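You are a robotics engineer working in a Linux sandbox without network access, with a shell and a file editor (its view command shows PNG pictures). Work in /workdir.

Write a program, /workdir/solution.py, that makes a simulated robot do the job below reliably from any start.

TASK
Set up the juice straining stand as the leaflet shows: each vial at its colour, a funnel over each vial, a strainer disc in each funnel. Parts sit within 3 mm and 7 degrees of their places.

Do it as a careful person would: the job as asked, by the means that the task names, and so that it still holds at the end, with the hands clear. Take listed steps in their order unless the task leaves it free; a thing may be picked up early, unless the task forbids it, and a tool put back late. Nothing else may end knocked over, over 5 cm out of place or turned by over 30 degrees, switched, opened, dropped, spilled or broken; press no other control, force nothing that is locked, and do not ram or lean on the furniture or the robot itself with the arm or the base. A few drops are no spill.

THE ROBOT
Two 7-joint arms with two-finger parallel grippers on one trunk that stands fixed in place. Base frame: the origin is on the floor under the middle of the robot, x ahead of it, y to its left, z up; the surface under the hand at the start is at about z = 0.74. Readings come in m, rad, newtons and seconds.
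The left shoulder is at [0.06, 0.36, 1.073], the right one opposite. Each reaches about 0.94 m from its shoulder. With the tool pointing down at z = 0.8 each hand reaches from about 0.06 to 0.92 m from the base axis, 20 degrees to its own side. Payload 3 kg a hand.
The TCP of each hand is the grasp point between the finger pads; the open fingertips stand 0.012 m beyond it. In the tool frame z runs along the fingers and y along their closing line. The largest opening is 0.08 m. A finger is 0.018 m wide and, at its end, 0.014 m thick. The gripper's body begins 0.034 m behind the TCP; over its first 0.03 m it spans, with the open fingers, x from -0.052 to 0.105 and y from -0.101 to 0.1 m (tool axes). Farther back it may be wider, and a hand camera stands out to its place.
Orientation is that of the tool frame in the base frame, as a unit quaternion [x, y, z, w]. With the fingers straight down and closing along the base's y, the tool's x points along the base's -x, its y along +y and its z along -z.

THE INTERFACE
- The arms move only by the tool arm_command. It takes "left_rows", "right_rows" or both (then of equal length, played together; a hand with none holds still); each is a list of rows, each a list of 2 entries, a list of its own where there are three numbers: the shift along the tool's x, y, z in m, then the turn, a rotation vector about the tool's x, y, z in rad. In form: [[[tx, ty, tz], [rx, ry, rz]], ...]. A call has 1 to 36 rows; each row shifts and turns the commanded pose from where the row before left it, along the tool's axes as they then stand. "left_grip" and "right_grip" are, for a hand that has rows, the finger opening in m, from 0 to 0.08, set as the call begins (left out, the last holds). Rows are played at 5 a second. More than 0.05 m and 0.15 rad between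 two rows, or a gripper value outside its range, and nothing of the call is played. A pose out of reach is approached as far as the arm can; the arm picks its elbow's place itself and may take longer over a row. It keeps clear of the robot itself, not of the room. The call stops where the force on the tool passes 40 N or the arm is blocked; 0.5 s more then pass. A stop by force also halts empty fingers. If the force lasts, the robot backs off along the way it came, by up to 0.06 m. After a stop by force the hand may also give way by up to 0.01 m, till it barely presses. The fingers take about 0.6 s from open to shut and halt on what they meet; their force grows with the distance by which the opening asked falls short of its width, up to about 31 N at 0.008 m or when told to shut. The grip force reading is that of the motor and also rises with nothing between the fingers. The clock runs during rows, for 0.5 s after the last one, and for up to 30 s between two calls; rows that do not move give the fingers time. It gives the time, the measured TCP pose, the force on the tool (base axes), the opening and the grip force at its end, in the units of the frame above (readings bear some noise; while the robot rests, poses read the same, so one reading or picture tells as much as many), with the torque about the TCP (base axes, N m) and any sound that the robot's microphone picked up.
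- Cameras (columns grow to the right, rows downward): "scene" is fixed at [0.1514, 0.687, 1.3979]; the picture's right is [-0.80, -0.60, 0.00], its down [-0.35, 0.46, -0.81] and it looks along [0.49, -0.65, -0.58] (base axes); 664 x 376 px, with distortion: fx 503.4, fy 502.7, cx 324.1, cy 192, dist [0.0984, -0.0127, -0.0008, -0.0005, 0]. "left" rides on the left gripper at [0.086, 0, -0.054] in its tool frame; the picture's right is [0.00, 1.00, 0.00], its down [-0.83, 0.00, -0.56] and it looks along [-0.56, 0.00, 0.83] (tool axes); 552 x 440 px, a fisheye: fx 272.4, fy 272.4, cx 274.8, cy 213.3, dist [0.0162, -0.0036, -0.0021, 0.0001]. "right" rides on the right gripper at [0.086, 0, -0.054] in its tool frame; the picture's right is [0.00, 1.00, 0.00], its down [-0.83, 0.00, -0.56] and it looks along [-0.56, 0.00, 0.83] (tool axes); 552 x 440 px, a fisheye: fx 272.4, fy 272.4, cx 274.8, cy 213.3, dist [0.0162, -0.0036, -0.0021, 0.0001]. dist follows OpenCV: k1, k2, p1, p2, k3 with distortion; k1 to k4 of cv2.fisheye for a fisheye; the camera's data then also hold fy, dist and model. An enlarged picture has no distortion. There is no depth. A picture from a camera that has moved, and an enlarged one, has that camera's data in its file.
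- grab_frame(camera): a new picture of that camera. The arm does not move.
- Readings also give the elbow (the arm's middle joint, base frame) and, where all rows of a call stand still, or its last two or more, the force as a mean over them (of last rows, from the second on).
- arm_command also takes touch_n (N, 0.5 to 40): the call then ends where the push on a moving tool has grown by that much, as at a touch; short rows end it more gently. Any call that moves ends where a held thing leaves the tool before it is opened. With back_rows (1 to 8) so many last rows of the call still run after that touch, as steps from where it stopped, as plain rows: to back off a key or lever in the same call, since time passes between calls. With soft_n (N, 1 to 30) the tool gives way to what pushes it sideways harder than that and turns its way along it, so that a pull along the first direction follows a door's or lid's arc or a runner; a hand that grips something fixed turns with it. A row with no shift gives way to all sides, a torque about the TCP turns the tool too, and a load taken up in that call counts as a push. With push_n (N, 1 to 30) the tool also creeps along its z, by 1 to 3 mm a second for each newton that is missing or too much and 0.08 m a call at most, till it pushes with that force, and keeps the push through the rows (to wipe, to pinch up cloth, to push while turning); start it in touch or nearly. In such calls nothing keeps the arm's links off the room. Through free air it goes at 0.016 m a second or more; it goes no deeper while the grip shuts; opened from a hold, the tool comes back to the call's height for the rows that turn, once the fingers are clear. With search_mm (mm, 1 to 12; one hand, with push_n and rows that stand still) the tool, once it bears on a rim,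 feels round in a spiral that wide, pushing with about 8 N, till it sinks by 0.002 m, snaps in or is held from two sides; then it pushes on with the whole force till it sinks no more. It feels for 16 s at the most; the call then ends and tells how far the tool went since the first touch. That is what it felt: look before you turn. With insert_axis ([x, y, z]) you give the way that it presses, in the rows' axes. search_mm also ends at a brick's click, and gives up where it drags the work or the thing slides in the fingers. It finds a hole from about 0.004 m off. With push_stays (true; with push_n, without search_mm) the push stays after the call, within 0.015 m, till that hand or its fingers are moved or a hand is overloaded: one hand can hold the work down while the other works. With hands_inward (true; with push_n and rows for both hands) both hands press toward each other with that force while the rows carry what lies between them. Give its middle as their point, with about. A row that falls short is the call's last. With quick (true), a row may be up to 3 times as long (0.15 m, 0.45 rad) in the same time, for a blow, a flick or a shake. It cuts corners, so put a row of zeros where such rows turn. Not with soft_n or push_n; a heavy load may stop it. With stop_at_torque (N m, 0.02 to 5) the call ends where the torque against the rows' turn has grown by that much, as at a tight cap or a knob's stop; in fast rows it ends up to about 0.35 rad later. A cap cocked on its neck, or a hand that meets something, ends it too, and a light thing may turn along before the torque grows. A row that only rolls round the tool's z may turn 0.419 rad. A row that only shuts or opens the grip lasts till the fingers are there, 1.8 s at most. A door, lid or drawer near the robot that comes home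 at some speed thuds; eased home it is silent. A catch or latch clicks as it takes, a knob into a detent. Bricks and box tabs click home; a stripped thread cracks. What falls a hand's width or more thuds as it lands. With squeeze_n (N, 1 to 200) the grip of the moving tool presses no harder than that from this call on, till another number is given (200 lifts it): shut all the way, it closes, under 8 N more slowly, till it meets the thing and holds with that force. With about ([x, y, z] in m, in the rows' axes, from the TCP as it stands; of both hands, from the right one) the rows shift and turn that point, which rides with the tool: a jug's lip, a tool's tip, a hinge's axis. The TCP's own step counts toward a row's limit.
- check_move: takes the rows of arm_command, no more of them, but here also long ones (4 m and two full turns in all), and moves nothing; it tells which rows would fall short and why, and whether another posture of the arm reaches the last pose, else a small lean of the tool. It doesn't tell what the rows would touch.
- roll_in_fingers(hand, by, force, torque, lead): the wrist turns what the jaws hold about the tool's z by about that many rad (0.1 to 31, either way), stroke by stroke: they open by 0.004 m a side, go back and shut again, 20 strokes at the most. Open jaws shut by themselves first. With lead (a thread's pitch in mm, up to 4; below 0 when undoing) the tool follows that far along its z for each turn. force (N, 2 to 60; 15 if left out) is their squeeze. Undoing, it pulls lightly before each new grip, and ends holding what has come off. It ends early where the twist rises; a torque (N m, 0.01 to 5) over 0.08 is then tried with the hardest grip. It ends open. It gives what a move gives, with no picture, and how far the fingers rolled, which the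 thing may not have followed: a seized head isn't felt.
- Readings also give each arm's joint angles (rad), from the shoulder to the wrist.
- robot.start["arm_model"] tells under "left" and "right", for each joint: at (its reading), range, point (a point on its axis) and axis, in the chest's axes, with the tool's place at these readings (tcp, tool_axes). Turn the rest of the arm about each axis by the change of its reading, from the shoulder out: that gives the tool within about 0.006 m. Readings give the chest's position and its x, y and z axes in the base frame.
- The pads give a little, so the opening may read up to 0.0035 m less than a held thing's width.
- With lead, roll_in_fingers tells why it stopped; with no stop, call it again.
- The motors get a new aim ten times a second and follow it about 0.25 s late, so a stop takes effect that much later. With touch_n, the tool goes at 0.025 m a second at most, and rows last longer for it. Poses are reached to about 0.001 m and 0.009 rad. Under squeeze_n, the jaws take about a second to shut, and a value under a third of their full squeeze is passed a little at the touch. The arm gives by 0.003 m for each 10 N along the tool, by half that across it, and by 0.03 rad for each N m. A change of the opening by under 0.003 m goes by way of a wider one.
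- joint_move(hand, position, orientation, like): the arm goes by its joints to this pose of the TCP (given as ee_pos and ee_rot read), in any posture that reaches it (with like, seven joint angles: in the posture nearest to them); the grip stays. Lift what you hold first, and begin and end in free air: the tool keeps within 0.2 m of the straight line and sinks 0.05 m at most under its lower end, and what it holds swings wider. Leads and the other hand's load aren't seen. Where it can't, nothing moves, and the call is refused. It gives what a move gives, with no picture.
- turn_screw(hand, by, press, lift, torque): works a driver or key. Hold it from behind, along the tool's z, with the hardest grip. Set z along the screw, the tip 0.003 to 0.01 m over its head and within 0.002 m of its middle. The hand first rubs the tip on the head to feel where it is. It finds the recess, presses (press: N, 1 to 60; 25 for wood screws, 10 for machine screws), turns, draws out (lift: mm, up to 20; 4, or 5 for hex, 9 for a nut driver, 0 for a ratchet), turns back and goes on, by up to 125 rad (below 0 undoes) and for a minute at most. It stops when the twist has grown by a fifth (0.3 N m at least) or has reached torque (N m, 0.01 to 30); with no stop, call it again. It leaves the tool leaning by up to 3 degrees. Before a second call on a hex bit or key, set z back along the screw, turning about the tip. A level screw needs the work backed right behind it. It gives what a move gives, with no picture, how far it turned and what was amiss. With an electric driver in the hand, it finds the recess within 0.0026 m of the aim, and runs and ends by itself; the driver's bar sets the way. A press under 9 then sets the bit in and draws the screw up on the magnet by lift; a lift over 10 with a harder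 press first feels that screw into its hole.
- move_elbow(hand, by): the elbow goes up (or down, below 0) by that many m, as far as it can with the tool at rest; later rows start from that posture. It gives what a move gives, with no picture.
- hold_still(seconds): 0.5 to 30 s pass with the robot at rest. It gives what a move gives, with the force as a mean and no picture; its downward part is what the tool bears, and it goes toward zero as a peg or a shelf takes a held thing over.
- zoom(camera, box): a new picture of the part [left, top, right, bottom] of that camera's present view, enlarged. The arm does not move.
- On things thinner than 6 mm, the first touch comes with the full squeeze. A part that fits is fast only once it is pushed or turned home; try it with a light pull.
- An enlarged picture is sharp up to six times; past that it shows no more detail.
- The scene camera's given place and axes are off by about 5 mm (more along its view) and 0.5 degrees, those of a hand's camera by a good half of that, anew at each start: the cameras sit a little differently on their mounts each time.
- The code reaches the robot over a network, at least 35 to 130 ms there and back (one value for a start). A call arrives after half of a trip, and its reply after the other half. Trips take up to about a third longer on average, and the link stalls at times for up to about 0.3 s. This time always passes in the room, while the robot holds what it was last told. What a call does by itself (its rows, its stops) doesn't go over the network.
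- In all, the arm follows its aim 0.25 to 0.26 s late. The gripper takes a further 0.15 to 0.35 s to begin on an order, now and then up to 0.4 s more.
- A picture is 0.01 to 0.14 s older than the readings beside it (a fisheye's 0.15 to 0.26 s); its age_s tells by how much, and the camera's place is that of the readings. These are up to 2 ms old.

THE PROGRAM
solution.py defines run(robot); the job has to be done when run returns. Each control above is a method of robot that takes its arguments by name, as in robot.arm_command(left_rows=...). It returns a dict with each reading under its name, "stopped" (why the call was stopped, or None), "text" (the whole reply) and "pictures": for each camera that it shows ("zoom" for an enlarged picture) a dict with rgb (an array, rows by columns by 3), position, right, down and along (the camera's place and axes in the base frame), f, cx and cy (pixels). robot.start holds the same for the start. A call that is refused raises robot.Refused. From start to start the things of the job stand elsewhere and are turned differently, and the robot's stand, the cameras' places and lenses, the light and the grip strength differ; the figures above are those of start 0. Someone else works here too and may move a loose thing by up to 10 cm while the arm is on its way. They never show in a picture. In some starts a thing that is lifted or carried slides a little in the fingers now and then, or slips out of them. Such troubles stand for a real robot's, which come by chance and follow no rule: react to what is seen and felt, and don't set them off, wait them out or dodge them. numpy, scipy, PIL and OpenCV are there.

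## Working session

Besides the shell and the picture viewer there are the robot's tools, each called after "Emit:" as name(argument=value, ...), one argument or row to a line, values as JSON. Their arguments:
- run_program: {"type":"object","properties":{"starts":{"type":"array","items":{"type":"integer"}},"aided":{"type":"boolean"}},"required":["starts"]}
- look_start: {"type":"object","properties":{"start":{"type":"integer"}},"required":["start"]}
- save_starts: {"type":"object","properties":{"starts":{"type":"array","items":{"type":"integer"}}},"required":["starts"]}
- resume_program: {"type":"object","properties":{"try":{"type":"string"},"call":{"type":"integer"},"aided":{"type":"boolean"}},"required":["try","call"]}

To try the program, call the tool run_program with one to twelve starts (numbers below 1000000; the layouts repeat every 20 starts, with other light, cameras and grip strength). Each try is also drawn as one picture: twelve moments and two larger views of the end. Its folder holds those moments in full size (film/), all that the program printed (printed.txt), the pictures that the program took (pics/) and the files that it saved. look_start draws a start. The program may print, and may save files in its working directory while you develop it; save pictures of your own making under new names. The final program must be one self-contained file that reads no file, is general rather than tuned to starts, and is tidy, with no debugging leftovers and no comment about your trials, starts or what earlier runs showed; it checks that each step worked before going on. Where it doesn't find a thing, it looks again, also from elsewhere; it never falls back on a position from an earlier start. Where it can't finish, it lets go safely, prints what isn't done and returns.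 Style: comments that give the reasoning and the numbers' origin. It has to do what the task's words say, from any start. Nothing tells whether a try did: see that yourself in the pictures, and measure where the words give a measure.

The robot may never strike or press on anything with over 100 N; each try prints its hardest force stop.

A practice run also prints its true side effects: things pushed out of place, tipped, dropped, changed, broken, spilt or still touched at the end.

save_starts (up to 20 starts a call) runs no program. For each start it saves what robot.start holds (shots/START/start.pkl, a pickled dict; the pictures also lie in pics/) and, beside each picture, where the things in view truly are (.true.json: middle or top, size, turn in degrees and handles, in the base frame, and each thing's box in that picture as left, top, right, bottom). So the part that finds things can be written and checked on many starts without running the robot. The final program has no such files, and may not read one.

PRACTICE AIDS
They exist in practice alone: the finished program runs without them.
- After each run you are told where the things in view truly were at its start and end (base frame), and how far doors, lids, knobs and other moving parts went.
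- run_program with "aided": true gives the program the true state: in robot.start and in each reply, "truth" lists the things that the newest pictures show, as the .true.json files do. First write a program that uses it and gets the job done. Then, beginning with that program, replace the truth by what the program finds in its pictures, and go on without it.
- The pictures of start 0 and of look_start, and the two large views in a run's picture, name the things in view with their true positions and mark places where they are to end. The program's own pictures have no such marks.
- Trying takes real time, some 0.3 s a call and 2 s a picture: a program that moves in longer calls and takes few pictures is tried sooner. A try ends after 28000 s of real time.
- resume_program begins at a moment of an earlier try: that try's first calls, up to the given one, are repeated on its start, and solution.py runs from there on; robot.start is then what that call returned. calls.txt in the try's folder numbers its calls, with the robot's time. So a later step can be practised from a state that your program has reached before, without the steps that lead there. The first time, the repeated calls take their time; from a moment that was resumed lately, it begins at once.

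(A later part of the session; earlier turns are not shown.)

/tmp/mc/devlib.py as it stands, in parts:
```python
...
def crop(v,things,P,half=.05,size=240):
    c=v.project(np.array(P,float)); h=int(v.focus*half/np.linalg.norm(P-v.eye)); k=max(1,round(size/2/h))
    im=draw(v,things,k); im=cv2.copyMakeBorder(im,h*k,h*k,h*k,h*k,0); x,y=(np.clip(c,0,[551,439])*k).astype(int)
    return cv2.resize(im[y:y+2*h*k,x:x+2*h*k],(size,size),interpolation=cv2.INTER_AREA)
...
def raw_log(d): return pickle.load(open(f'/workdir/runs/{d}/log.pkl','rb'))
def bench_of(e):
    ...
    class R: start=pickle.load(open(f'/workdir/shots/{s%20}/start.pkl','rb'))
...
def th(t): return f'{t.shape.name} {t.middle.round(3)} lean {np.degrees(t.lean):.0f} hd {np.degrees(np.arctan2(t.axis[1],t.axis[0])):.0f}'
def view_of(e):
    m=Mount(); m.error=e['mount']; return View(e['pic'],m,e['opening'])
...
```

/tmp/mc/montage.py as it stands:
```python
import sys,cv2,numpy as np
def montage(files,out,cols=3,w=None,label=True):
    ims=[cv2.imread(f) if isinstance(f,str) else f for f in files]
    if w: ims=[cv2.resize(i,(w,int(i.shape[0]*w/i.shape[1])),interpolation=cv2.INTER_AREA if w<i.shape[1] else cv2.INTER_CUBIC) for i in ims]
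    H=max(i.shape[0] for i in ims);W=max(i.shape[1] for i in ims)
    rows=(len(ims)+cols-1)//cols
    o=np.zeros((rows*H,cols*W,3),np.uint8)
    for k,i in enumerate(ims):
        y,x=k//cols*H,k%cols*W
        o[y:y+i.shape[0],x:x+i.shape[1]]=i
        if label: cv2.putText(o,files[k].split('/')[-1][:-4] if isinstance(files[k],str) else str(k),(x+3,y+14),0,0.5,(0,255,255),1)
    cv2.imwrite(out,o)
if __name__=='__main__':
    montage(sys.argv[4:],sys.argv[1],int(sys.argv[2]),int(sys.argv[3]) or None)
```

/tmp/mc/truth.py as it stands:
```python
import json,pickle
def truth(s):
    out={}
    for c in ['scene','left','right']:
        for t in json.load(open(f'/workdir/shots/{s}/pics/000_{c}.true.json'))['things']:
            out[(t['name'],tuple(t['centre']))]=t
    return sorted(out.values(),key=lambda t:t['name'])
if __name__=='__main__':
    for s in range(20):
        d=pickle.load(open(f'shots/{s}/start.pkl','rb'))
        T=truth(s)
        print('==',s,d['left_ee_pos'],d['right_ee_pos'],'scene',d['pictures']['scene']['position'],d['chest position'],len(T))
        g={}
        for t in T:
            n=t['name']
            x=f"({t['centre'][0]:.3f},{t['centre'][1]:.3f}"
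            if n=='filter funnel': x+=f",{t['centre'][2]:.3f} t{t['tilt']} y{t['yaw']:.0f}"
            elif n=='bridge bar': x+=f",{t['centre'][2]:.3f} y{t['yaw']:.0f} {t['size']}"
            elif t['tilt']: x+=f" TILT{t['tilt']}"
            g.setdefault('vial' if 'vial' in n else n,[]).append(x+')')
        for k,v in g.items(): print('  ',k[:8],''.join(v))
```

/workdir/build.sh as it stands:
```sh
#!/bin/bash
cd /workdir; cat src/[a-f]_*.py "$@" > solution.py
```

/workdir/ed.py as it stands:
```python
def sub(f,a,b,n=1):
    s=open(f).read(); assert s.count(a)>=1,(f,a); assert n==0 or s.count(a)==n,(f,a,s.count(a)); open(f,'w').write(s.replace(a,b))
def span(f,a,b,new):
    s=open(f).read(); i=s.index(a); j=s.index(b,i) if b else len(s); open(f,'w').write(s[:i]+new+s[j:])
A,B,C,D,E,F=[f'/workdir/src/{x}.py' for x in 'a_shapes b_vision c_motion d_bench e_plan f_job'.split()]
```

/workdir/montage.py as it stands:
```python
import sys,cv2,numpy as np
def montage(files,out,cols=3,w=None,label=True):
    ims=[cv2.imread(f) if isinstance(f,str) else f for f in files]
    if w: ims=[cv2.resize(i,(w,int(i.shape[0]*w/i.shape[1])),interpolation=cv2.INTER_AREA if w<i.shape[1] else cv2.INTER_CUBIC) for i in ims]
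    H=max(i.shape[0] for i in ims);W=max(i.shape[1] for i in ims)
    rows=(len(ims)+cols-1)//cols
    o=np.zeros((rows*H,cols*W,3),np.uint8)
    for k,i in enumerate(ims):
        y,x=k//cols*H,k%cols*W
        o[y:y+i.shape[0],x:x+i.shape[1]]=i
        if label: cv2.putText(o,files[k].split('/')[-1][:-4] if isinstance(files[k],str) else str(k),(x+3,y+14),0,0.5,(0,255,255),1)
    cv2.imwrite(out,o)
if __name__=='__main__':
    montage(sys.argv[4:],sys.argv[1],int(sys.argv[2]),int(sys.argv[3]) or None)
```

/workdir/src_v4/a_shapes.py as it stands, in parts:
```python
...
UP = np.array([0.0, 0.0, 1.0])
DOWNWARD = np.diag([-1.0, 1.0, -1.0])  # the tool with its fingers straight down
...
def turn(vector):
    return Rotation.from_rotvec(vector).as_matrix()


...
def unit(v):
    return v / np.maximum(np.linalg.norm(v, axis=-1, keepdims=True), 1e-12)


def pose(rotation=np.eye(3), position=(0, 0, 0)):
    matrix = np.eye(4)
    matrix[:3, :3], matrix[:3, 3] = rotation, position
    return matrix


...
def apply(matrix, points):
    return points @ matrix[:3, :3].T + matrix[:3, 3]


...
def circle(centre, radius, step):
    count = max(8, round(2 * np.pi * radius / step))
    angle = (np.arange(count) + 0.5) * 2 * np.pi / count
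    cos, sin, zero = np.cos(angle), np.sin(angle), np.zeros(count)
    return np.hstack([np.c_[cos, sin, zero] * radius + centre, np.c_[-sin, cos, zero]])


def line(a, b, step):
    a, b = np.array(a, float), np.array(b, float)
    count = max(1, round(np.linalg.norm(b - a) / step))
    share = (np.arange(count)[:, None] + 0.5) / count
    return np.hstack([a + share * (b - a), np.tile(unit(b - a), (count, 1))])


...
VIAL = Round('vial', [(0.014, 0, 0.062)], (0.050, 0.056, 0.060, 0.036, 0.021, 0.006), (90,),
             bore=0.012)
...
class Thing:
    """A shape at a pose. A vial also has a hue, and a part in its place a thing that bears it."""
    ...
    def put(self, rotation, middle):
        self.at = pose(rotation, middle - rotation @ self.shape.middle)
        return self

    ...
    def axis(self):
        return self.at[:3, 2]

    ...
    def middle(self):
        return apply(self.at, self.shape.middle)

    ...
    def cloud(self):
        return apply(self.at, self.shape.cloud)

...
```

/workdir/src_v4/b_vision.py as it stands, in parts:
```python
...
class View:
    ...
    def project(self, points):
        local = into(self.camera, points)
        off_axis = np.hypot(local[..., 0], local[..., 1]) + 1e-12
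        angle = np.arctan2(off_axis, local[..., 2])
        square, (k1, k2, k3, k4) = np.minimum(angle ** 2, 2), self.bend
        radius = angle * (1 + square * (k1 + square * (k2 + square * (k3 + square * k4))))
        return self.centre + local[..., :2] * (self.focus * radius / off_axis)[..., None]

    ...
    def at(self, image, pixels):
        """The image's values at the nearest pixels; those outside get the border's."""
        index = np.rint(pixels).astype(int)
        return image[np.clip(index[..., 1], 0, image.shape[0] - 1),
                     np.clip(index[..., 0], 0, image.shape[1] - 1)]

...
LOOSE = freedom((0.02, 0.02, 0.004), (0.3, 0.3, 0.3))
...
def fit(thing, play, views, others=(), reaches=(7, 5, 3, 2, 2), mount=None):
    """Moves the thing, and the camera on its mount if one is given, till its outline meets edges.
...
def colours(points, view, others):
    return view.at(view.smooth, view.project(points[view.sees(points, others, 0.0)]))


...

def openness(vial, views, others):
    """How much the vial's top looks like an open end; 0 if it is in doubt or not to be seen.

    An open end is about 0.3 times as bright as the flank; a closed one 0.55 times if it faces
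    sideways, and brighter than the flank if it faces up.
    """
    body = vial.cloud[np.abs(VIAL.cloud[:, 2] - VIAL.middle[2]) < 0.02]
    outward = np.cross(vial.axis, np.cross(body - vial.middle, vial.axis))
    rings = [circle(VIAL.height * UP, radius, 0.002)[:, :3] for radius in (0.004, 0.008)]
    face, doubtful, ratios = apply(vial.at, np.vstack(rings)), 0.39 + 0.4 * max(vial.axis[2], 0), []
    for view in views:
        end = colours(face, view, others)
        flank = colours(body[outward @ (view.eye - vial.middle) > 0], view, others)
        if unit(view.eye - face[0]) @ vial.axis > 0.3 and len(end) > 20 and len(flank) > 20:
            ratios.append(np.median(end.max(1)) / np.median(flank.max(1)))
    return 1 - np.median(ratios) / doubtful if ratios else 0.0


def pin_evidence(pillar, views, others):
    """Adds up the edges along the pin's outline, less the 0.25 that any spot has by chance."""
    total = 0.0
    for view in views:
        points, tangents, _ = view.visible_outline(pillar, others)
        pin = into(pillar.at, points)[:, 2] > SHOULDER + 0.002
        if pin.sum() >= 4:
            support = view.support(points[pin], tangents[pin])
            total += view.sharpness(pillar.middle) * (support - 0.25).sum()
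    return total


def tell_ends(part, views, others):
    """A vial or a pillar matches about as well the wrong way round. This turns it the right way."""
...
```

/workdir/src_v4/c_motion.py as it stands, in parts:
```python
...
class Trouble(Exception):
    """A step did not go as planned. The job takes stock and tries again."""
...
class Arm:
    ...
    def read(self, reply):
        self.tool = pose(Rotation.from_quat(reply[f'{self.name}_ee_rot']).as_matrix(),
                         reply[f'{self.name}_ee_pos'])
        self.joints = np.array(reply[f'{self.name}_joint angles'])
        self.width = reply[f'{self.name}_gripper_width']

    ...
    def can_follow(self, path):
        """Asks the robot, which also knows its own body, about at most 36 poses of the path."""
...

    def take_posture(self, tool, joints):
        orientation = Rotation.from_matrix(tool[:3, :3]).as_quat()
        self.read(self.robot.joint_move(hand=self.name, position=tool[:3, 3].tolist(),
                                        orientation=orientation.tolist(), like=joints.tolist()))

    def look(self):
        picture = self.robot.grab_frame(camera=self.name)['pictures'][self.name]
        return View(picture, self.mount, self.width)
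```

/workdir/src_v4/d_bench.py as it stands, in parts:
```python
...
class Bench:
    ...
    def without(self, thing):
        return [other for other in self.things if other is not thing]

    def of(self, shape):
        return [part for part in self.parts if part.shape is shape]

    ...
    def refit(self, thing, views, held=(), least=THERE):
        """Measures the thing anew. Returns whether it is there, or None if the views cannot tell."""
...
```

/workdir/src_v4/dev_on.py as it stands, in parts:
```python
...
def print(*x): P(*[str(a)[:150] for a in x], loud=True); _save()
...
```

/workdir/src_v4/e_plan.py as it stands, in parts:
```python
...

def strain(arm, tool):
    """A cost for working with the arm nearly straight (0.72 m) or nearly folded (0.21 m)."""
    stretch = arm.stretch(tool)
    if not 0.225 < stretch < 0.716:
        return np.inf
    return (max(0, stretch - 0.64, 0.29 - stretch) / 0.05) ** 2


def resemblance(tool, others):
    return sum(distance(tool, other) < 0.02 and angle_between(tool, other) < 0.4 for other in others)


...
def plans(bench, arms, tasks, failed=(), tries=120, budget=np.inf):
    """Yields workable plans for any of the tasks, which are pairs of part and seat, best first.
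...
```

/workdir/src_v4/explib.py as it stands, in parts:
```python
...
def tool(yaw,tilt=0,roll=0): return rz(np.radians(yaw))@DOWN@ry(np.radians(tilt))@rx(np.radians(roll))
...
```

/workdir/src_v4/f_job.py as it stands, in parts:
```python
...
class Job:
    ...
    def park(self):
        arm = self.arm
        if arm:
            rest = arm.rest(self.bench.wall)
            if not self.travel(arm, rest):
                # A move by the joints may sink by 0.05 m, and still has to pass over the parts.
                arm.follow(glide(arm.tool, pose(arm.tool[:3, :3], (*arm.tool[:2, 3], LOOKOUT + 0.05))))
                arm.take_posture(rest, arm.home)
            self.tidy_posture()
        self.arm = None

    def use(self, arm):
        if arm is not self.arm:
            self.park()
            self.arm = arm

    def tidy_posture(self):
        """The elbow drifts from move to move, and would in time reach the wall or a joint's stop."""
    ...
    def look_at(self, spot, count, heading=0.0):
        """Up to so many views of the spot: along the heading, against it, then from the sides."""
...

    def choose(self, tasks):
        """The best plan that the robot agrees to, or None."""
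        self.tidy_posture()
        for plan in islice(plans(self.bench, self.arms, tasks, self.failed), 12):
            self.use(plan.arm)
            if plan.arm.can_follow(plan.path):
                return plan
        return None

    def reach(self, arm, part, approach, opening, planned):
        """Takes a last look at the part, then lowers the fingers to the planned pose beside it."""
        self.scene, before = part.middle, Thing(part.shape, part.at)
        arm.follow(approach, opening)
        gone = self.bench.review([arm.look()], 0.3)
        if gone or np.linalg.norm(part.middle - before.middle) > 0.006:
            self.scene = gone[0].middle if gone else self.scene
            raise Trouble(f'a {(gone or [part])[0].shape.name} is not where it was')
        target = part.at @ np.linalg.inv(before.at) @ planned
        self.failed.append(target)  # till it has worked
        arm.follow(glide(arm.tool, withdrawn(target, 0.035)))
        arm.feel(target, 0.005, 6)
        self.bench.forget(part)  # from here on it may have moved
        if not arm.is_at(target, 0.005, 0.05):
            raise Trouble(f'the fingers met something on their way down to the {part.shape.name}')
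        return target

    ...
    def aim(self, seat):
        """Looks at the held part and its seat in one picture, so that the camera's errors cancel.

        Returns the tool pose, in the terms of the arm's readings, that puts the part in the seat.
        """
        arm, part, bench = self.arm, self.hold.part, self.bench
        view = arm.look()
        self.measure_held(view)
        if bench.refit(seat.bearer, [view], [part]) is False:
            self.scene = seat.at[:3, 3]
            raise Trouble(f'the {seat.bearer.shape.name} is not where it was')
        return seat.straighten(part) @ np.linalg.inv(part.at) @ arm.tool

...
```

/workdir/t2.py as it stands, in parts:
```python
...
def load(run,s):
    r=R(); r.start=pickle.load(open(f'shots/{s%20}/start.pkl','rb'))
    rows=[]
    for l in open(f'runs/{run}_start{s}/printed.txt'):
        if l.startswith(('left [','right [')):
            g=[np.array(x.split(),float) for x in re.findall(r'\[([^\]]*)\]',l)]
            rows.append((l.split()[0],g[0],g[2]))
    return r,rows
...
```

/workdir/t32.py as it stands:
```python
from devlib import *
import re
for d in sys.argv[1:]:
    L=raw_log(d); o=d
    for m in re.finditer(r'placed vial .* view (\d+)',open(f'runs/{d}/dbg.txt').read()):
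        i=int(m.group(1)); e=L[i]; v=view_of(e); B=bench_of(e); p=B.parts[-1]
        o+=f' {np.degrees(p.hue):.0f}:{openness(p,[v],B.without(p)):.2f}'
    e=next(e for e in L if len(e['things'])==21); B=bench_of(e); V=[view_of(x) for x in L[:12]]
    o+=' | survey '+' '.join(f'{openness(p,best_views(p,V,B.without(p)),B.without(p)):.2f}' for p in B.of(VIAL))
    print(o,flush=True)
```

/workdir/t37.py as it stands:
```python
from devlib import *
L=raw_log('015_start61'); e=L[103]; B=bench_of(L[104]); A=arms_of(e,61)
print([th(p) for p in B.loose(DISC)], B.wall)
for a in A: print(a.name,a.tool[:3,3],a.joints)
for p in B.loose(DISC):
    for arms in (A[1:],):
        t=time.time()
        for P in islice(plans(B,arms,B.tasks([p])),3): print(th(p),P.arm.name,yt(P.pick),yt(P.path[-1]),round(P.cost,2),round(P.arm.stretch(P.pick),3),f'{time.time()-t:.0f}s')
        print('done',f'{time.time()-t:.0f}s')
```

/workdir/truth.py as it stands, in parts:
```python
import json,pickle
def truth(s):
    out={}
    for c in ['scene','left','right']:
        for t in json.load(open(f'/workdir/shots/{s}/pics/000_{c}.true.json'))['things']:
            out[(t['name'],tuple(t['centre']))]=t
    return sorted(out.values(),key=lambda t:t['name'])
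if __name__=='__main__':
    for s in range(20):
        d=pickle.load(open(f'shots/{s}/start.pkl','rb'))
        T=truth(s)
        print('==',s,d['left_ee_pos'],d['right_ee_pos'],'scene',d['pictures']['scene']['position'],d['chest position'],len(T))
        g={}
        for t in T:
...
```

```bash
cd /workdir; export OMP_NUM_THREADS=1 OPENBLAS_NUM_THREADS=1; sed -i 's/B=bench_of(L\[104\])/B=bench_of(L[97])/; s/e=L\[103\]/e=L[85]/' t37.py; sed -i 's/^for p in B.loose(DISC):/for p in B.loose(DISC)[:3]:/' t37.py; python t37.py
```

```text
['disc [ 0.328 -0.394  0.763] lean 0 hd 54', 'disc [ 0.27  -0.399  0.762] lean 0 hd 56', 'disc [ 0.245 -0.307  0.763] lean 0 hd -50'] -0.6349527680724236
left [0.499 0.42  1.202] [ 0.108 -0.379 -0.204  2.121 -0.077  1.393 -0.07 ]
right [ 0.392 -0.426  0.844] [-0.185 -0.058 -0.007  2.866 -0.419  0.421 -0.85 ]
disc [ 0.328 -0.394  0.763] lean 0 hd 54 right 30/30 30/30 2.94 0.289 3s
disc [ 0.328 -0.394  0.763] lean 0 hd 54 right 45/30 60/30 2.97 0.274 3s
disc [ 0.328 -0.394  0.763] lean 0 hd 54 right 15/30 15/30 2.99 0.3 3s
done 3s
disc [ 0.27  -0.399  0.762] lean 0 hd 56 right -30/38 -30/38 3.9 0.277 2s
disc [ 0.27  -0.399  0.762] lean 0 hd 56 right -60/45 -30/45 4.93 0.276 3s
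disc [ 0.27  -0.399  0.762] lean 0 hd 56 right -30/45 -30/45 5.7 0.305 4s
done 4s
disc [ 0.245 -0.307  0.763] lean 0 hd -50 right 0/45 -30/45 4.23 0.287 2s
disc [ 0.245 -0.307  0.763] lean 0 hd -50 right 30/52 15/52 5.06 0.315 4s
disc [ 0.245 -0.307  0.763] lean 0 hd -50 right 0/52 0/52 5.08 0.314 4s
done 4s
```

```bash
cd /workdir; export OMP_NUM_THREADS=1 OPENBLAS_NUM_THREADS=1; cat > e6.py <<'EOF'
from ed import *
span(E,'def strain(arm, tool):','def resemblance','''def strain(arm, tool):
    """A cost for working with the arm nearly straight (0.72 m) or nearly folded (0.21 m), or so
    far across that it comes near the trunk (0.23 m beside the middle)."""
    stretch, across = arm.stretch(tool), -arm.side * tool[1, 3]
    if not 0.225 < stretch < 0.716 or across > 0.33:
        return np.inf
    return (max(0, stretch - 0.64, 0.29 - stretch) / 0.05) ** 2 + (max(0, across - 0.15) / 0.1) ** 2


''')
sub(E,"far across that it comes near the trunk (0.23 m beside the middle).","far across to the other side that it comes near the trunk.")
span(C,'    def take_posture','    def look(self)','''    def take_posture(self, tool, joints):
        """Moves by the joints. False if the robot finds no way; then nothing has moved."""
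        orientation = Rotation.from_matrix(tool[:3, :3]).as_quat()
        try:
            self.read(self.robot.joint_move(hand=self.name, position=tool[:3, 3].tolist(),
                                            orientation=orientation.tolist(), like=joints.tolist()))
        except self.robot.Refused:
            return False
        return True

''')
sub(F,'''                arm.take_posture(rest, arm.home)
''','''                if not arm.take_posture(rest, arm.home):
                    raise Trouble(f'the {arm.name} arm finds no way to its rest')
''')
span(F,'    def choose(self, tasks):','    def reach(','''    def choose(self, tasks):
        """The best plan that the robot agrees to, or None. An arm it keeps refusing is left out."""
        self.tidy_posture()
        arms = list(self.arms)
        while arms:
            refused = []
            for plan in islice(plans(self.bench, arms, tasks, self.failed), 8):
                self.use(plan.arm)
                if plan.arm.can_follow(plan.path):
                    return plan
                refused.append(plan.arm)
            if len(refused) < 8:
                break
            arms.remove(max(arms, key=refused.count))
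        return None

''')
EOF
python e6.py; ./build.sh; grep -n "green\|vial \[0.5[0-9]* *0.0[45]\|flipped\|DROP" runs/015_start65/dbg.txt | cut -c1-200 | head -30; cat > t38.py <<'EOF'
from devlib import *
L=raw_log('015_start65'); ims=[]
def show(g,v,B):
    k=4; P=g.middle; im=cv2.resize(np.clip(v.rgb*(150/np.percentile(v.rgb,80)),0,255).astype(np.uint8),None,fx=k,fy=k,interpolation=cv2.INTER_CUBIC)
    for t,c in ((g,(255,0,0)),(Thing(VIAL,g.at@pose(DOWNWARD,.062*UP)),(0,0,255))):
        face=apply(t.at,np.vstack([circle(VIAL.height * UP, radius, 0.002)[:, :3] for radius in (0.004, 0.008)]))
        if unit(v.eye-face[0])@t.axis>0:
            for x,y in (v.project(face)+.5)*k-.5: cv2.circle(im,(int(x),int(y)),0,c,-1)
    x,y=(v.project(P)*k).astype(int); h=int(k*v.focus*.05/np.linalg.norm(P-v.eye)); im=cv2.copyMakeBorder(im,h,h,h,h,0)
    return cv2.resize(im[y:y+2*h,x:x+2*h],(330,330))
for i,J in ((62,(59,60,61)),(72,(69,70,71))):
    B=bench_of(L[i]); g=[p for p in B.of(VIAL) if abs(np.degrees(p.hue)-108)<20][0]; print(th(g))
    for j in J: ims.append(show(g,view_of(L[j]),B))
montage(ims,'view/a.png',3,330)
EOF
python t38.py
```

```text
27: 142.9 flipped vial [0.655 0.437 0.754] lean 90 hd -82
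33: 182.6 DROP vial at [0.57  0.161 0.786]
39: 254.9 flipped vial [0.618 0.178 0.766] lean 66 hd 172
45: 291.3 DROP vial at [0.558 0.161 0.782]
51: 366.9 flipped vial [0.537 0.164 0.775] lean 90 hd -1
58: 400.2 DROP vial at [0.532 0.156 0.798]
125:         vial [0.537 0.052 0.774] lean 90 hd 162 0.79 
126:         vial [0.543 0.047 0.798] lean 145 hd -9 0.32
127: 793.1 identify vial [0.537 0.052 0.774] lean 90 hd 162 -> vial [0.537 0.052 0.775] lean 90 hd 162 0.79 [69, 70, 71] 30s
128: 793.1 flipped vial [0.537 0.052 0.775] lean 90 hd -18
129: 793.1 admit vial [0.537 0.052 0.775] lean 90 hd -18 True hue 119 
131: 793.1 no plan for ['vial [0.537 0.052 0.775] lean 90 hd -18'] 2s
132: 793.1 aside? vial [0.537 0.052 0.775] lean 90 hd -18
133: 793.1 no plan for ['vial [0.537 0.052 0.775] lean 90 hd -18'] 2s
134: 793.1 no plan for ['vial [0.537 0.052 0.775] lean 90 hd -18'] 3s
135: 793.1 plan vial [0.537 0.052 0.775] lean 90 hd -18 left gap 10 162/10>-150/10 to [0.532 0.393 0.754] draw (0.0 0.0 8.0) 23s
141: 851.5 aside vial [0.537 0.052 0.775] lean 90 hd -18 -> vial [0.56  0.407 0.754] lean 90 hd 30 True
149: 892.0 refit vial [0.56  0.047 0.779] lean 0 hd 94 (1.6 -1.6 0.0) sc 0.61 sh 0.76 True [78] placed
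vial [0.518 0.308 0.755] lean 89 hd -70
vial [0.537 0.052 0.775] lean 90 hd -18
```

View /workdir/view/a.png

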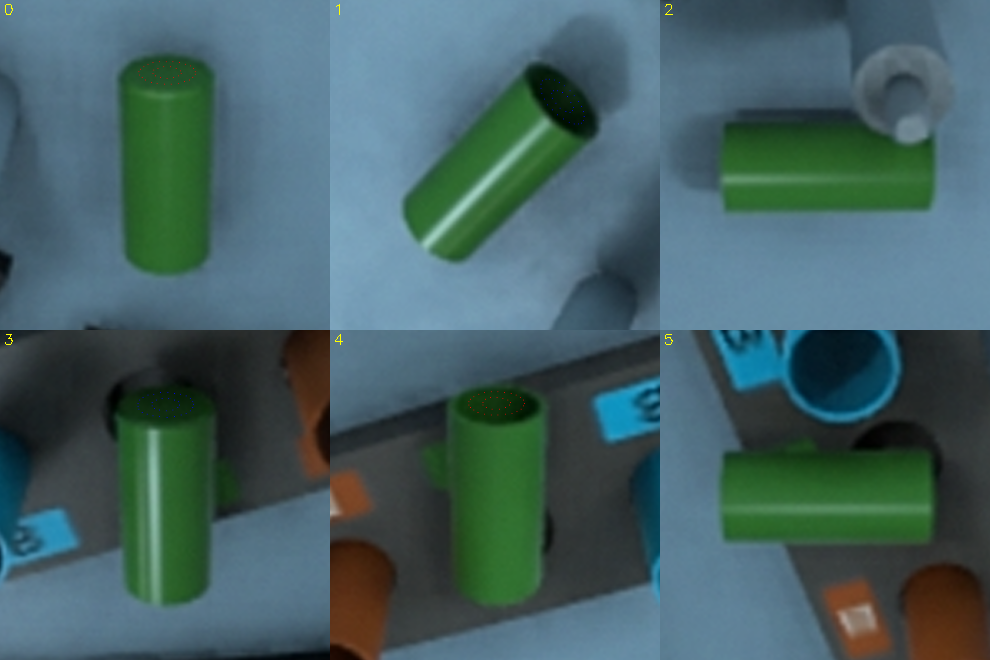

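```bash
cd /workdir; export OMP_NUM_THREADS=1 OPENBLAS_NUM_THREADS=1; cat > t39.py <<'EOF'
from devlib import *
import re
out=[]
for f in sorted(glob.glob('runs/01[2-5]_*/dbg.txt')):
    d=f.split('/')[1]; txt=open(f).read()
    ms=list(re.finditer(r'identify .* -> vial \[(.*?)\] lean (\d+) hd (-?\d+) ([\d.]+) \[(.*?)\]',txt))
    if not ms: continue
    L=raw_log(d)
    for m in ms:
        if float(m.group(4))<.44: continue
        P=np.array(m.group(1).split(),float); J=[int(x) for x in m.group(5).split(',')]
        try: e=L[J[-1]]; B=bench_of(e)
        except Exception as ex: print(d,ex); continue
        g=Thing(VIAL).put(turn(np.radians(int(m.group(3)))*UP)@turn([0,np.radians(int(m.group(2))),0]),P); V=[view_of(L[j]) for j in J]
        fit(g,LOOSE,V,B.things,(3,2,2))
        out.append((d,J,g.at,[L[j] for j in J],e))
pickle.dump(out,open('/tmp/lying.pkl','wb')); print(len(out))
EOF
python t39.py; cat > t40.py <<'EOF'
from devlib import *
out=pickle.load(open('/tmp/lying.pkl','rb')); R=[]
def feat(t,v,others):
    sight=unit(v.eye-apply(t.at,VIAL.height*UP)); cos=sight@t.axis
    if cos<.3: return None
    body=t.cloud[np.abs(VIAL.cloud[:,2]-VIAL.middle[2])<.02]; outward=np.cross(t.axis,np.cross(body-t.middle,t.axis))
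    flank=colours(body[outward@(v.eye-t.middle)>0],v,others)
    face=apply(t.at,np.vstack([circle(VIAL.height*UP,r,.002)[:,:3] for r in (.004,.008)])); end=colours(face,v,others)
    if len(end)<20 or len(flank)<20: return None
    col=np.median(flank,0); col=unit(col-col.mean())
    spokes=circle(np.zeros(3),1,.2)[:,:3]@t.at[:3,:3].T; spokes=spokes[spokes@sight<.15]
    pts=apply(t.at,VIAL.height*UP)+spokes[:,None]*np.arange(.011,.0146,.0005)[:,None]
    px=v.project(pts).astype(np.float32); val=cv2.remap(v.rgb,px[...,0],px[...,1],cv2.INTER_LINEAR)@col
    rim=np.median(val.max(1)); 
    return np.median(end@col)/rim, np.median(end.max(1))/np.median(flank.max(1)), cos
for d,J,at,E,e in out:
    B=bench_of(e)
    for t in (Thing(VIAL,at),Thing(VIAL,at@pose(DOWNWARD,.062*UP))):
        for j,x in zip(J,E):
            v=view_of(x); f=feat(t,v,B.things)
            if f:
                im=np.ascontiguousarray(crop(v,[],apply(t.at,VIAL.height*UP),.024,110)[...,::-1]); cv2.putText(im,f'{f[0]:.2f} {f[1]:.2f}',(2,106),0,.4,(255,255,255)); R.append((f,im))
R.sort(key=lambda r:r[0][0]); montage([r[1] for r in R],'view/a.png',10,110); print(len(R))
EOF
python t40.py
```

```text
59
121
```

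View /workdir/view/a.png

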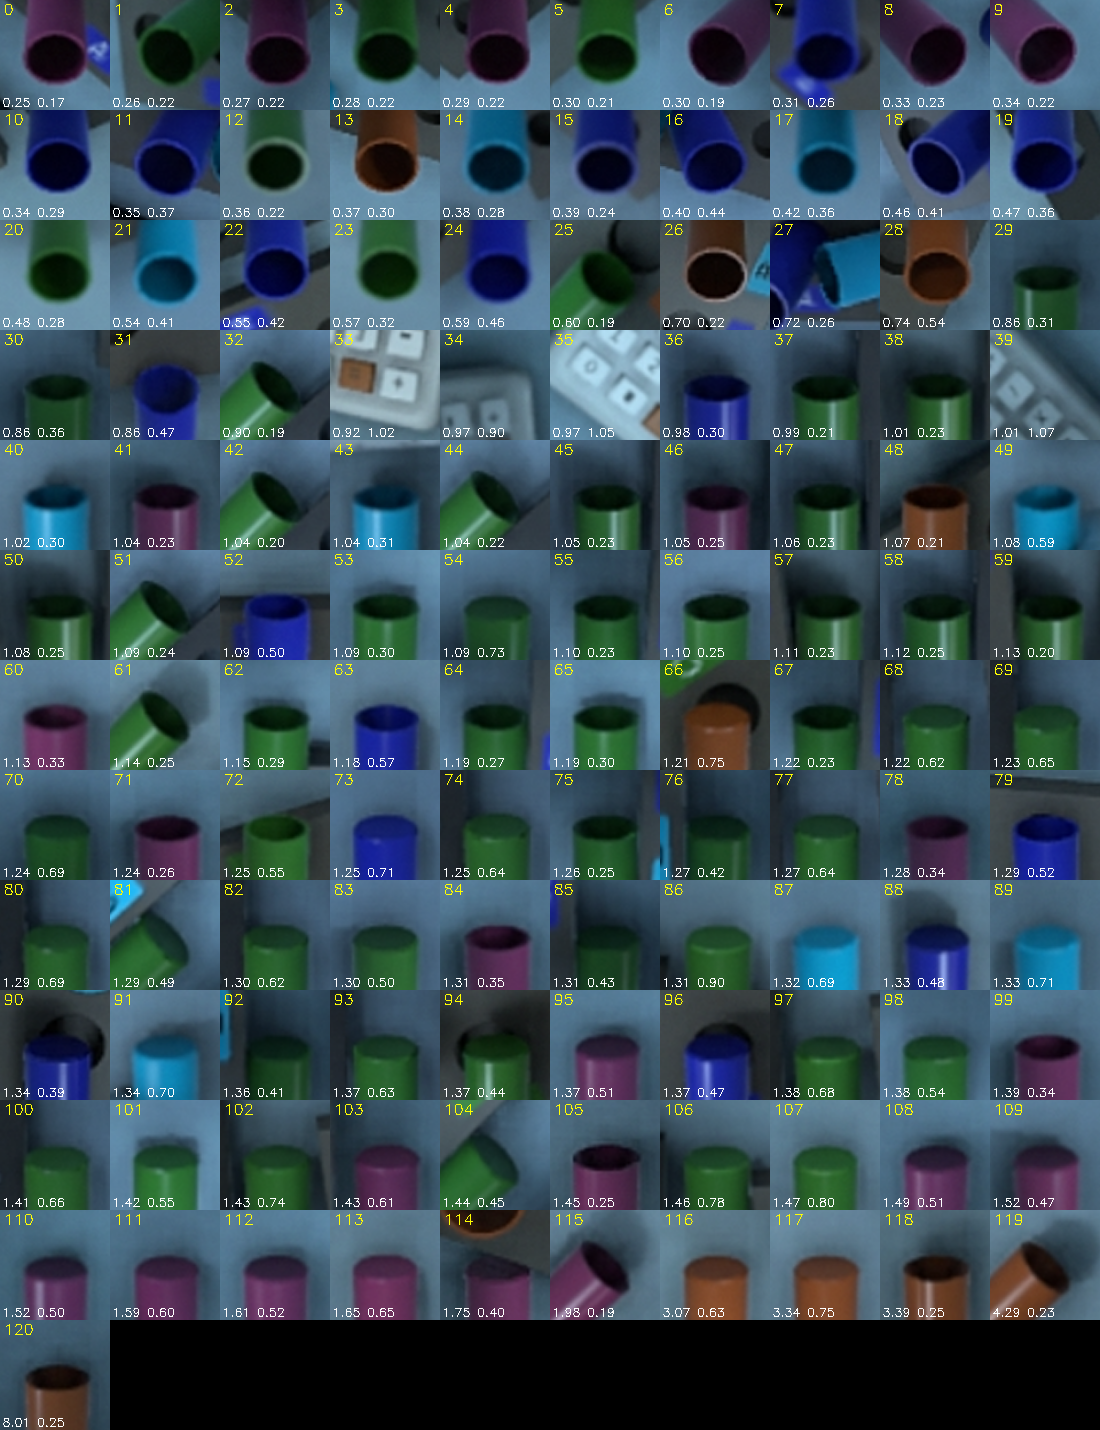

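```bash
cd /workdir; export OMP_NUM_THREADS=1 OPENBLAS_NUM_THREADS=1; sed -i 's/R.append((f,im))/R.append((f,im,t.at,x,B.things and e))/' t40.py; cat >> t40.py <<'EOF'
closed={54,66,68,69,70,73,74,76,77,80,81,82,83,85,86,87,88,89,90,91,92,93,94,95,96,97,98,100,101,102,103,104,*range(106,115),116,117}
pickle.dump([(i,i in closed,r[2],r[3],r[4]) for i,r in enumerate(R) if i not in (33,34,35,39)],open('/tmp/ends.pkl','wb'))
EOF
python t40.py; cat > t41.py <<'EOF'
from devlib import *
im=np.full((500,1100,3),255,np.uint8)
for i,closed,at,x,e in pickle.load(open('/tmp/ends.pkl','rb')):
    t=Thing(VIAL,at); v=view_of(x); c=apply(at,VIAL.height*UP); sight=unit(v.eye-c); cos=sight@t.axis
    if cos>.7: continue
    u=unit(sight-cos*t.axis); w=np.cross(u,t.axis); s=np.arange(-.02,.04,.001)
    pts=c+s[:,None,None]*u+np.linspace(-.005,.005,5)[:,None]*w
    px=v.project(pts).astype(np.float32); val=cv2.remap(v.rgb,px[...,0],px[...,1],cv2.INTER_LINEAR)
    ch=np.argmax(np.median(val[45:55],(0,1))); p=np.median(val[...,ch],1)
    for k,q in enumerate((p/np.median(p[45:]),p/p[20]/2)):
        cv2.polylines(im,[np.c_[550*k+np.arange(len(s))*9,500-q*350].astype(np.int32)],False,(0,0,255) if closed else (255,0,0),1,cv2.LINE_AA)
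for k in (0,550):
    for x in (6,20,34): cv2.line(im,(k+x*9,0),(k+x*9,500),(0,160,0))
cv2.imwrite('view/a.png',im)
EOF
python t41.py
```

```text
121
```

View /workdir/view/a.png

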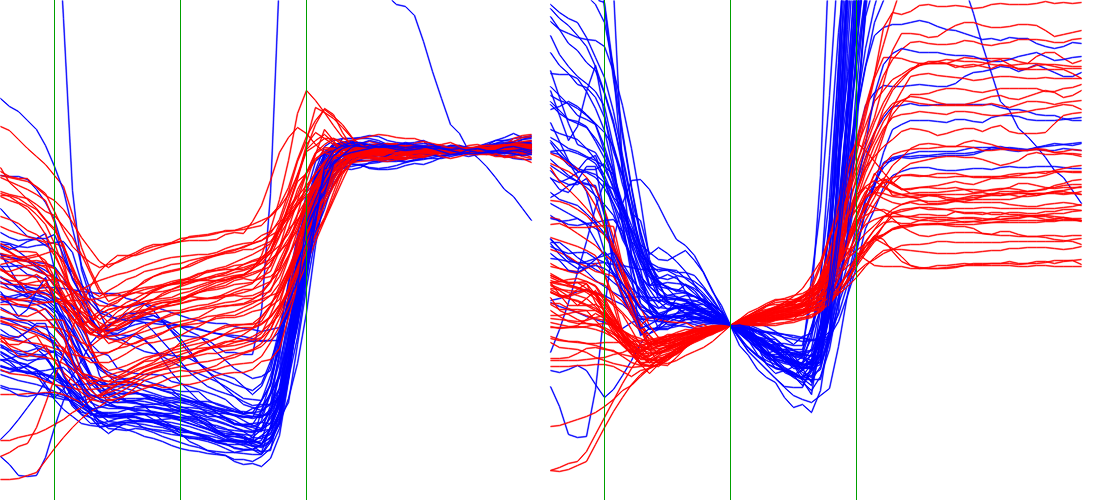

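```bash
cd /workdir; export OMP_NUM_THREADS=1 OPENBLAS_NUM_THREADS=1; cat > e7.py <<'EOF'
from ed import *
span(B,'def openness','def pin_evidence','''def openness(vial, views, others):
    """How much the vial's top looks like an open end; 0 if it is in doubt or not to be seen.

    Just past its near rim one sees deepest into an open end: there it is under 0.4 times as
    bright as the flank, and darker than at the far rim. A closed end is brighter than the flank
    if it faces up; if it faces sideways it is shaded, but least so at its near, upper rim.
    """
    body = vial.cloud[np.abs(VIAL.cloud[:, 2] - VIAL.middle[2]) < 0.02]
    outward = np.cross(vial.axis, np.cross(body - vial.middle, vial.axis))
    top, evidence = apply(vial.at, VIAL.height * UP), []
    for view in views:
        sight = unit(view.eye - top)
        across = unit(np.cross(vial.axis, sight))
        strip = top + np.linspace(-0.005, 0.005, 7)[:, None] * across
        step = 0.006 * np.cross(across, vial.axis)
        seen = [colours(points, view, others).max(1)
                for points in (strip + step, strip - step, body[outward @ sight > 0])]
        if sight @ vial.axis > 0.3 and min(map(len, seen)) > 4:
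            near, far, flank = map(np.median, seen)
            evidence.append(0.4 + 0.4 * max(vial.axis[2], 0) - near / flank
                            + np.sin(vial.lean) * (1 - near / far))
    return np.median(evidence) if evidence else 0.0


''')
sub(F,'''        view = arm.look()
        bench.refit(seat.bearer, [view])
        there = bench.refit(part, [view])
        tell_ends(part, [view], bench.without(part))
''','''        views = [arm.look()]
        if part.shape is VIAL and openness(part, views, bench.without(part)) < 0.1:
            views += self.look_at(part.middle, 2)  # a slanted hand does not see into it
        bench.refit(seat.bearer, views)
        there = bench.refit(part, views)
        tell_ends(part, views, bench.without(part))
''')
EOF
python e7.py; ./build.sh; cat > t42.py <<'EOF'
from devlib import *
o={0:[],1:[]}
for i,closed,at,x,e in pickle.load(open('/tmp/ends.pkl','rb')):
    o[closed].append((round(float(openness(Thing(VIAL,at),[view_of(x)],bench_of(e).things)),2),i))
print('open',sorted(o[0])[:14]); print('closed',sorted(o[1])[-10:])
EOF
python t42.py; python t32.py 014_start73 014_start58 014_start63 014_start51 014_start56 014_start47 014_start50 015_start64 015_start65 015_start61 015_start69 2>&1 | cut -c1-200
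```

```text
open [(-0.07, 63), (-0.07, 72), (-0.02, 79), (0.0, 27), (0.24, 52), (0.26, 43), (0.35, 40), (0.35, 50), (0.35, 64), (0.36, 65), (0.37, 78), (0.38, 75), (0.39, 36), (0.4, 49)]
closed [(-0.35, 98), (-0.34, 83), (-0.34, 92), (-0.33, 109), (-0.31, 90), (-0.31, 108), (-0.31, 112), (-0.29, 110), (-0.25, 76), (-0.04, 114)]
014_start73 6:0.60 41:0.56 -136:0.66 -51:0.69 105:0.70 | survey 0.32 0.45 0.49 0.46 0.62
014_start58 6:0.52 44:0.44 -136:0.36 -64:0.43 107:0.33 | survey 0.52 0.36 0.53 0.43 0.47
014_start63 -140:0.60 48:0.55 -79:0.39 114:0.48 5:0.63 | survey 0.51 0.35 0.43 0.47 0.54
014_start51 107:0.60 45:0.23 4:0.25 -137:0.21 -69:0.22 | survey 0.38 0.51 0.34 0.45 0.43
014_start56 6:0.56 44:0.55 -136:0.61 107:0.63 -62:0.31 | survey 0.36 0.48 0.56 0.43 0.51
014_start47 -61:0.64 43:0.59 -136:0.67 6:0.68 106:0.67 | survey 0.28 0.38 0.58 0.45 0.48
014_start50 8:0.58 -137:0.67 43:0.59 103:0.64 -53:0.63 | survey 0.34 0.49 0.41 0.59 0.61
015_start64 105:0.63 43:0.40 -139:0.34 2:0.50 -63:0.00 | survey 0.57 0.38 0.56 0.46 0.51
015_start65 6:0.60 -130:0.59 44:0.56 -66:0.61 120:0.00 119:0.00 119:0.00 | survey 0.33 0.48 0.62 0.53 0.46
015_start61 111:0.63 -71:0.62 45:0.30 -139:0.00 4:0.60 | survey 0.29 0.50 0.52 0.37 0.58
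015_start69 6:0.54 -138:0.66 44:0.00 44:0.00 -54:0.66 105:0.66 | survey 0.35 0.55 0.42 0.54 0.49
```

```bash
cd /workdir; grep -v "^ *[0-9.]*   feel\|held view\|centre sc\|^      \|suspects\|refit\|found;\|admit\|no plan\|push?\|aside?" runs/015_start62/dbg.txt | cut -c1-170 | tail -42; echo; grep "push\|aside vial" runs/015_start66/dbg.txt | grep -v "push?" | cut -c1-150
```

```text
 307.3   push start left [0.485 0.233 0.757] 3/-12
 397.9 identify vial [0.501 0.153 0.753] lean 90 hd 90 -> vial [0.501 0.153 0.753] lean 89 hd 90 0.87 [42, 43, 44] 22s
 397.9 push vial [0.5   0.178 0.754] lean 90 hd 92 True
 397.9 aside vial [0.501 0.153 0.754] lean 89 hd 90 -> vial [0.501 0.153 0.754] lean 89 hd 90 False
 397.9   push start left [0.489 0.097 0.757] -0/-12
 489.2 identify vial [0.501 0.178 0.753] lean 90 hd 90 -> vial [0.501 0.178 0.753] lean 89 hd 90 0.88 [49, 50, 51] 25s
 489.2 push vial [0.501 0.153 0.754] lean 90 hd 91 True
 489.2 aside vial [0.501 0.178 0.754] lean 89 hd 90 -> vial [0.501 0.178 0.754] lean 89 hd 90 False
 489.2   push start left [0.489 0.122 0.757] -0/-12
 581.7 identify vial [0.501 0.202 0.754] lean 90 hd 90 -> vial [0.501 0.202 0.753] lean 90 hd 90 0.89 [56, 57, 58] 33s
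 581.7 push vial [0.501 0.178 0.754] lean 89 hd 91 True
 581.7 aside vial [0.501 0.202 0.754] lean 90 hd 90 -> vial [0.501 0.202 0.754] lean 90 hd 90 False
 581.7   push start left [0.49  0.146 0.757] -0/-12
 678.4 identify vial [0.502 0.267 0.754] lean 88 hd -89 -> vial [0.501 0.267 0.753] lean 90 hd 90 0.81 [63, 64, 65] 15s
 678.4 push vial [0.501 0.202 0.754] lean 89 hd 91 True
 678.4 plan vial [0.501 0.267 0.754] lean 90 hd 90 left gap 8 90/0>60/0 to [0.613 0.402 0.754] draw (-4.2 4.2 2.0) 20s
 723.9 DROP vial at [0.613 0.402 0.821]
 726.4 Taking stock: the fingers do not hold the vial.
 774.1 identify vial [0.646 0.432 0.754] lean 89 hd 60 -> vial [0.647 0.433 0.753] lean 89 hd 60 0.80 [70, 71, 72] 11s
 774.1 plan vial [0.647 0.433 0.754] lean 89 hd 60 left gap 12 60/45>135/-44 to [0.559 0.099 0.748] draw (0.0 0.0 2.0) 11s
 804.5   STOP left [0.616 0.299 0.905] stopped in row 30 (left hand): the held thing left the tool; the commanded pose is now the measured one [ 0.208  0.283 -0.087  2.15
 804.5 Taking stock: the left hand did not arrive: stopped in row 30 (left hand): the held thing left the tool; the commanded pose is now the measured one.
 860.9 identify vial [0.653 0.345 0.754] lean 90 hd -8 -> vial [0.653 0.345 0.753] lean 89 hd -8 0.78 [77, 78, 79] 5s
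 869.5 plan vial [0.653 0.345 0.754] lean 89 hd -8 left gap 12 172/-30>180/59 to [0.559 0.099 0.748] draw (0.0 0.0 2.0) 8s
 890.0   STOP left [0.658 0.311 0.895] stopped in row 10 (left hand): the held thing left the tool; the commanded pose is now the measured one [-0.333  0.62   0.496  1.68
 890.0 Taking stock: the left hand did not arrive: stopped in row 10 (left hand): the held thing left the tool; the commanded pose is now the measured one.
 921.9 flipped vial [0.707 0.336 0.771] lean 180 hd 41
 931.3 plan vial [0.707 0.336 0.771] lean 180 hd 41 left gap 12 -60/-45>-60/45 to [0.644 0.432 0.754] draw (0.0 0.0 0.0) 19s
 984.4 Taking stock: the vial did not stay in its place.
1039.3 identify vial [0.622 0.455 0.753] lean 89 hd -60 -> vial [0.622 0.455 0.753] lean 89 hd 120 0.82 [90, 91, 92] 6s
1039.3 plan vial [0.622 0.455 0.754] lean 89 hd 120 left gap 12 120/52>-120/-37 to [0.559 0.099 0.748] draw (0.0 0.0 2.0) 6s
1060.7 DROP vial at [0.616 0.396 0.888]
1063.2 Taking stock: the fingers do not hold the vial.
1117.3 identify vial [0.607 0.323 0.754] lean 90 hd -86 -> vial [0.608 0.323 0.754] lean 89 hd -86 0.80 [97, 98, 99] 6s
1117.3 plan vial [0.608 0.323 0.754] lean 89 hd -86 left gap 12 -86/-0>60/1 to [0.613 0.402 0.754] draw (0.0 0.0 2.0) 17s
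1172.7 Stopped: the vial did not stay in its place.
1179.9 Not done: 1 x vial.
1179.9 Not done: 2 x pillar.
1179.9 Not done: 1 x bar.
1179.9 Not done: 5 x funnel.
1179.9 Not done: 5 x disc.
1179.9 end real 2502

 283.4 aside vial [0.56  0.119 0.776] lean 62 hd 90 -> vial [0.56  0.119 0.776] lean 62 hd 90 False
 459.7 aside vial [0.561 0.119 0.776] lean 64 hd 90 -> vial [0.561 0.119 0.776] lean 64 hd 90 False
 459.7 aside vial [0.469 0.057 0.754] lean 90 hd -97 -> vial [0.469 0.057 0.754] lean 90 hd -97 False
 656.4 aside vial [0.468 0.054 0.754] lean 90 hd -98 -> vial [0.468 0.054 0.754] lean 90 hd -98 False
 693.4 aside vial [0.468 0.054 0.754] lean 90 hd -98 -> vial [0.468 0.054 0.754] lean 90 hd -98 False
 693.4   push start left [0.35  0.07  0.757] 172/-12
 799.8 push vial [0.468 0.054 0.754] lean 90 hd -98 True
 799.8 aside vial [0.469 0.057 0.754] lean 89 hd -97 -> vial [0.469 0.057 0.754] lean 89 hd -97 False
 799.8   push start left [ 0.471 -0.006  0.755] -7/0
 884.7 push vial [0.47  0.057 0.754] lean 90 hd -97 True
 884.7 aside vial [0.473 0.08  0.754] lean 90 hd -97 -> vial [0.473 0.08  0.754] lean 90 hd -97 False
 884.7   push start left [0.475 0.018 0.755] -7/0
 975.2 push vial [0.473 0.08  0.754] lean 90 hd -97 True
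 975.2 aside vial [0.475 0.102 0.754] lean 90 hd -97 -> vial [0.475 0.102 0.754] lean 90 hd -97 False
 975.2   push start left [0.478 0.04  0.755] -7/0
1074.5 push vial [0.475 0.103 0.754] lean 90 hd -96 True
1074.5 aside vial [0.478 0.124 0.754] lean 89 hd -97 -> vial [0.478 0.124 0.754] lean 89 hd -97 False
1074.5   push start left [0.478 0.062 0.757] -7/-12
1173.0 push vial [0.479 0.124 0.754] lean 90 hd -97 True
1173.0 aside vial [0.484 0.147 0.754] lean 90 hd -97 -> vial [0.484 0.147 0.754] lean 90 hd -97 False
1173.0   push start left [0.477 0.086 0.755] -7/0
1273.5 push vial [0.486 0.147 0.754] lean 90 hd -97 True
1273.5 aside vial [0.489 0.168 0.754] lean 90 hd -98 -> vial [0.489 0.168 0.754] lean 90 hd -98 False
1273.5   push start left [0.495 0.228 0.757] -8/-12
1358.9 push vial [0.489 0.168 0.754] lean 89 hd -98 True
1358.9 aside vial [0.488 0.159 0.754] lean 90 hd -97 -> vial [0.488 0.159 0.754] lean 90 hd -97 False
1358.9   push start left [0.478 0.104 0.764] 173/22
1458.3 push vial [0.488 0.159 0.754] lean 90 hd -97 True
1458.3 aside vial [0.492 0.182 0.754] lean 91 hd -97 -> vial [0.492 0.182 0.754] lean 91 hd -97 False
1458.3   push start right [0.482 0.122 0.757] -7/-12
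1540.4 push vial [0.493 0.183 0.754] lean 90 hd -97 True
1540.4 aside vial [0.493 0.187 0.754] lean 90 hd -98 -> vial [0.493 0.187 0.754] lean 90 hd -98 False
1540.4   push start right [0.482 0.132 0.757] 172/22
1637.2 push vial [0.492 0.186 0.754] lean 91 hd -98 True
1637.2 aside vial [0.5   0.211 0.754] lean 90 hd -95 -> vial [0.5   0.211 0.754] lean 90 hd -95 False
1637.2   push start right [0.493 0.151 0.757] -5/-12
1716.5 push vial [0.5   0.211 0.754] lean 90 hd -95 True
```

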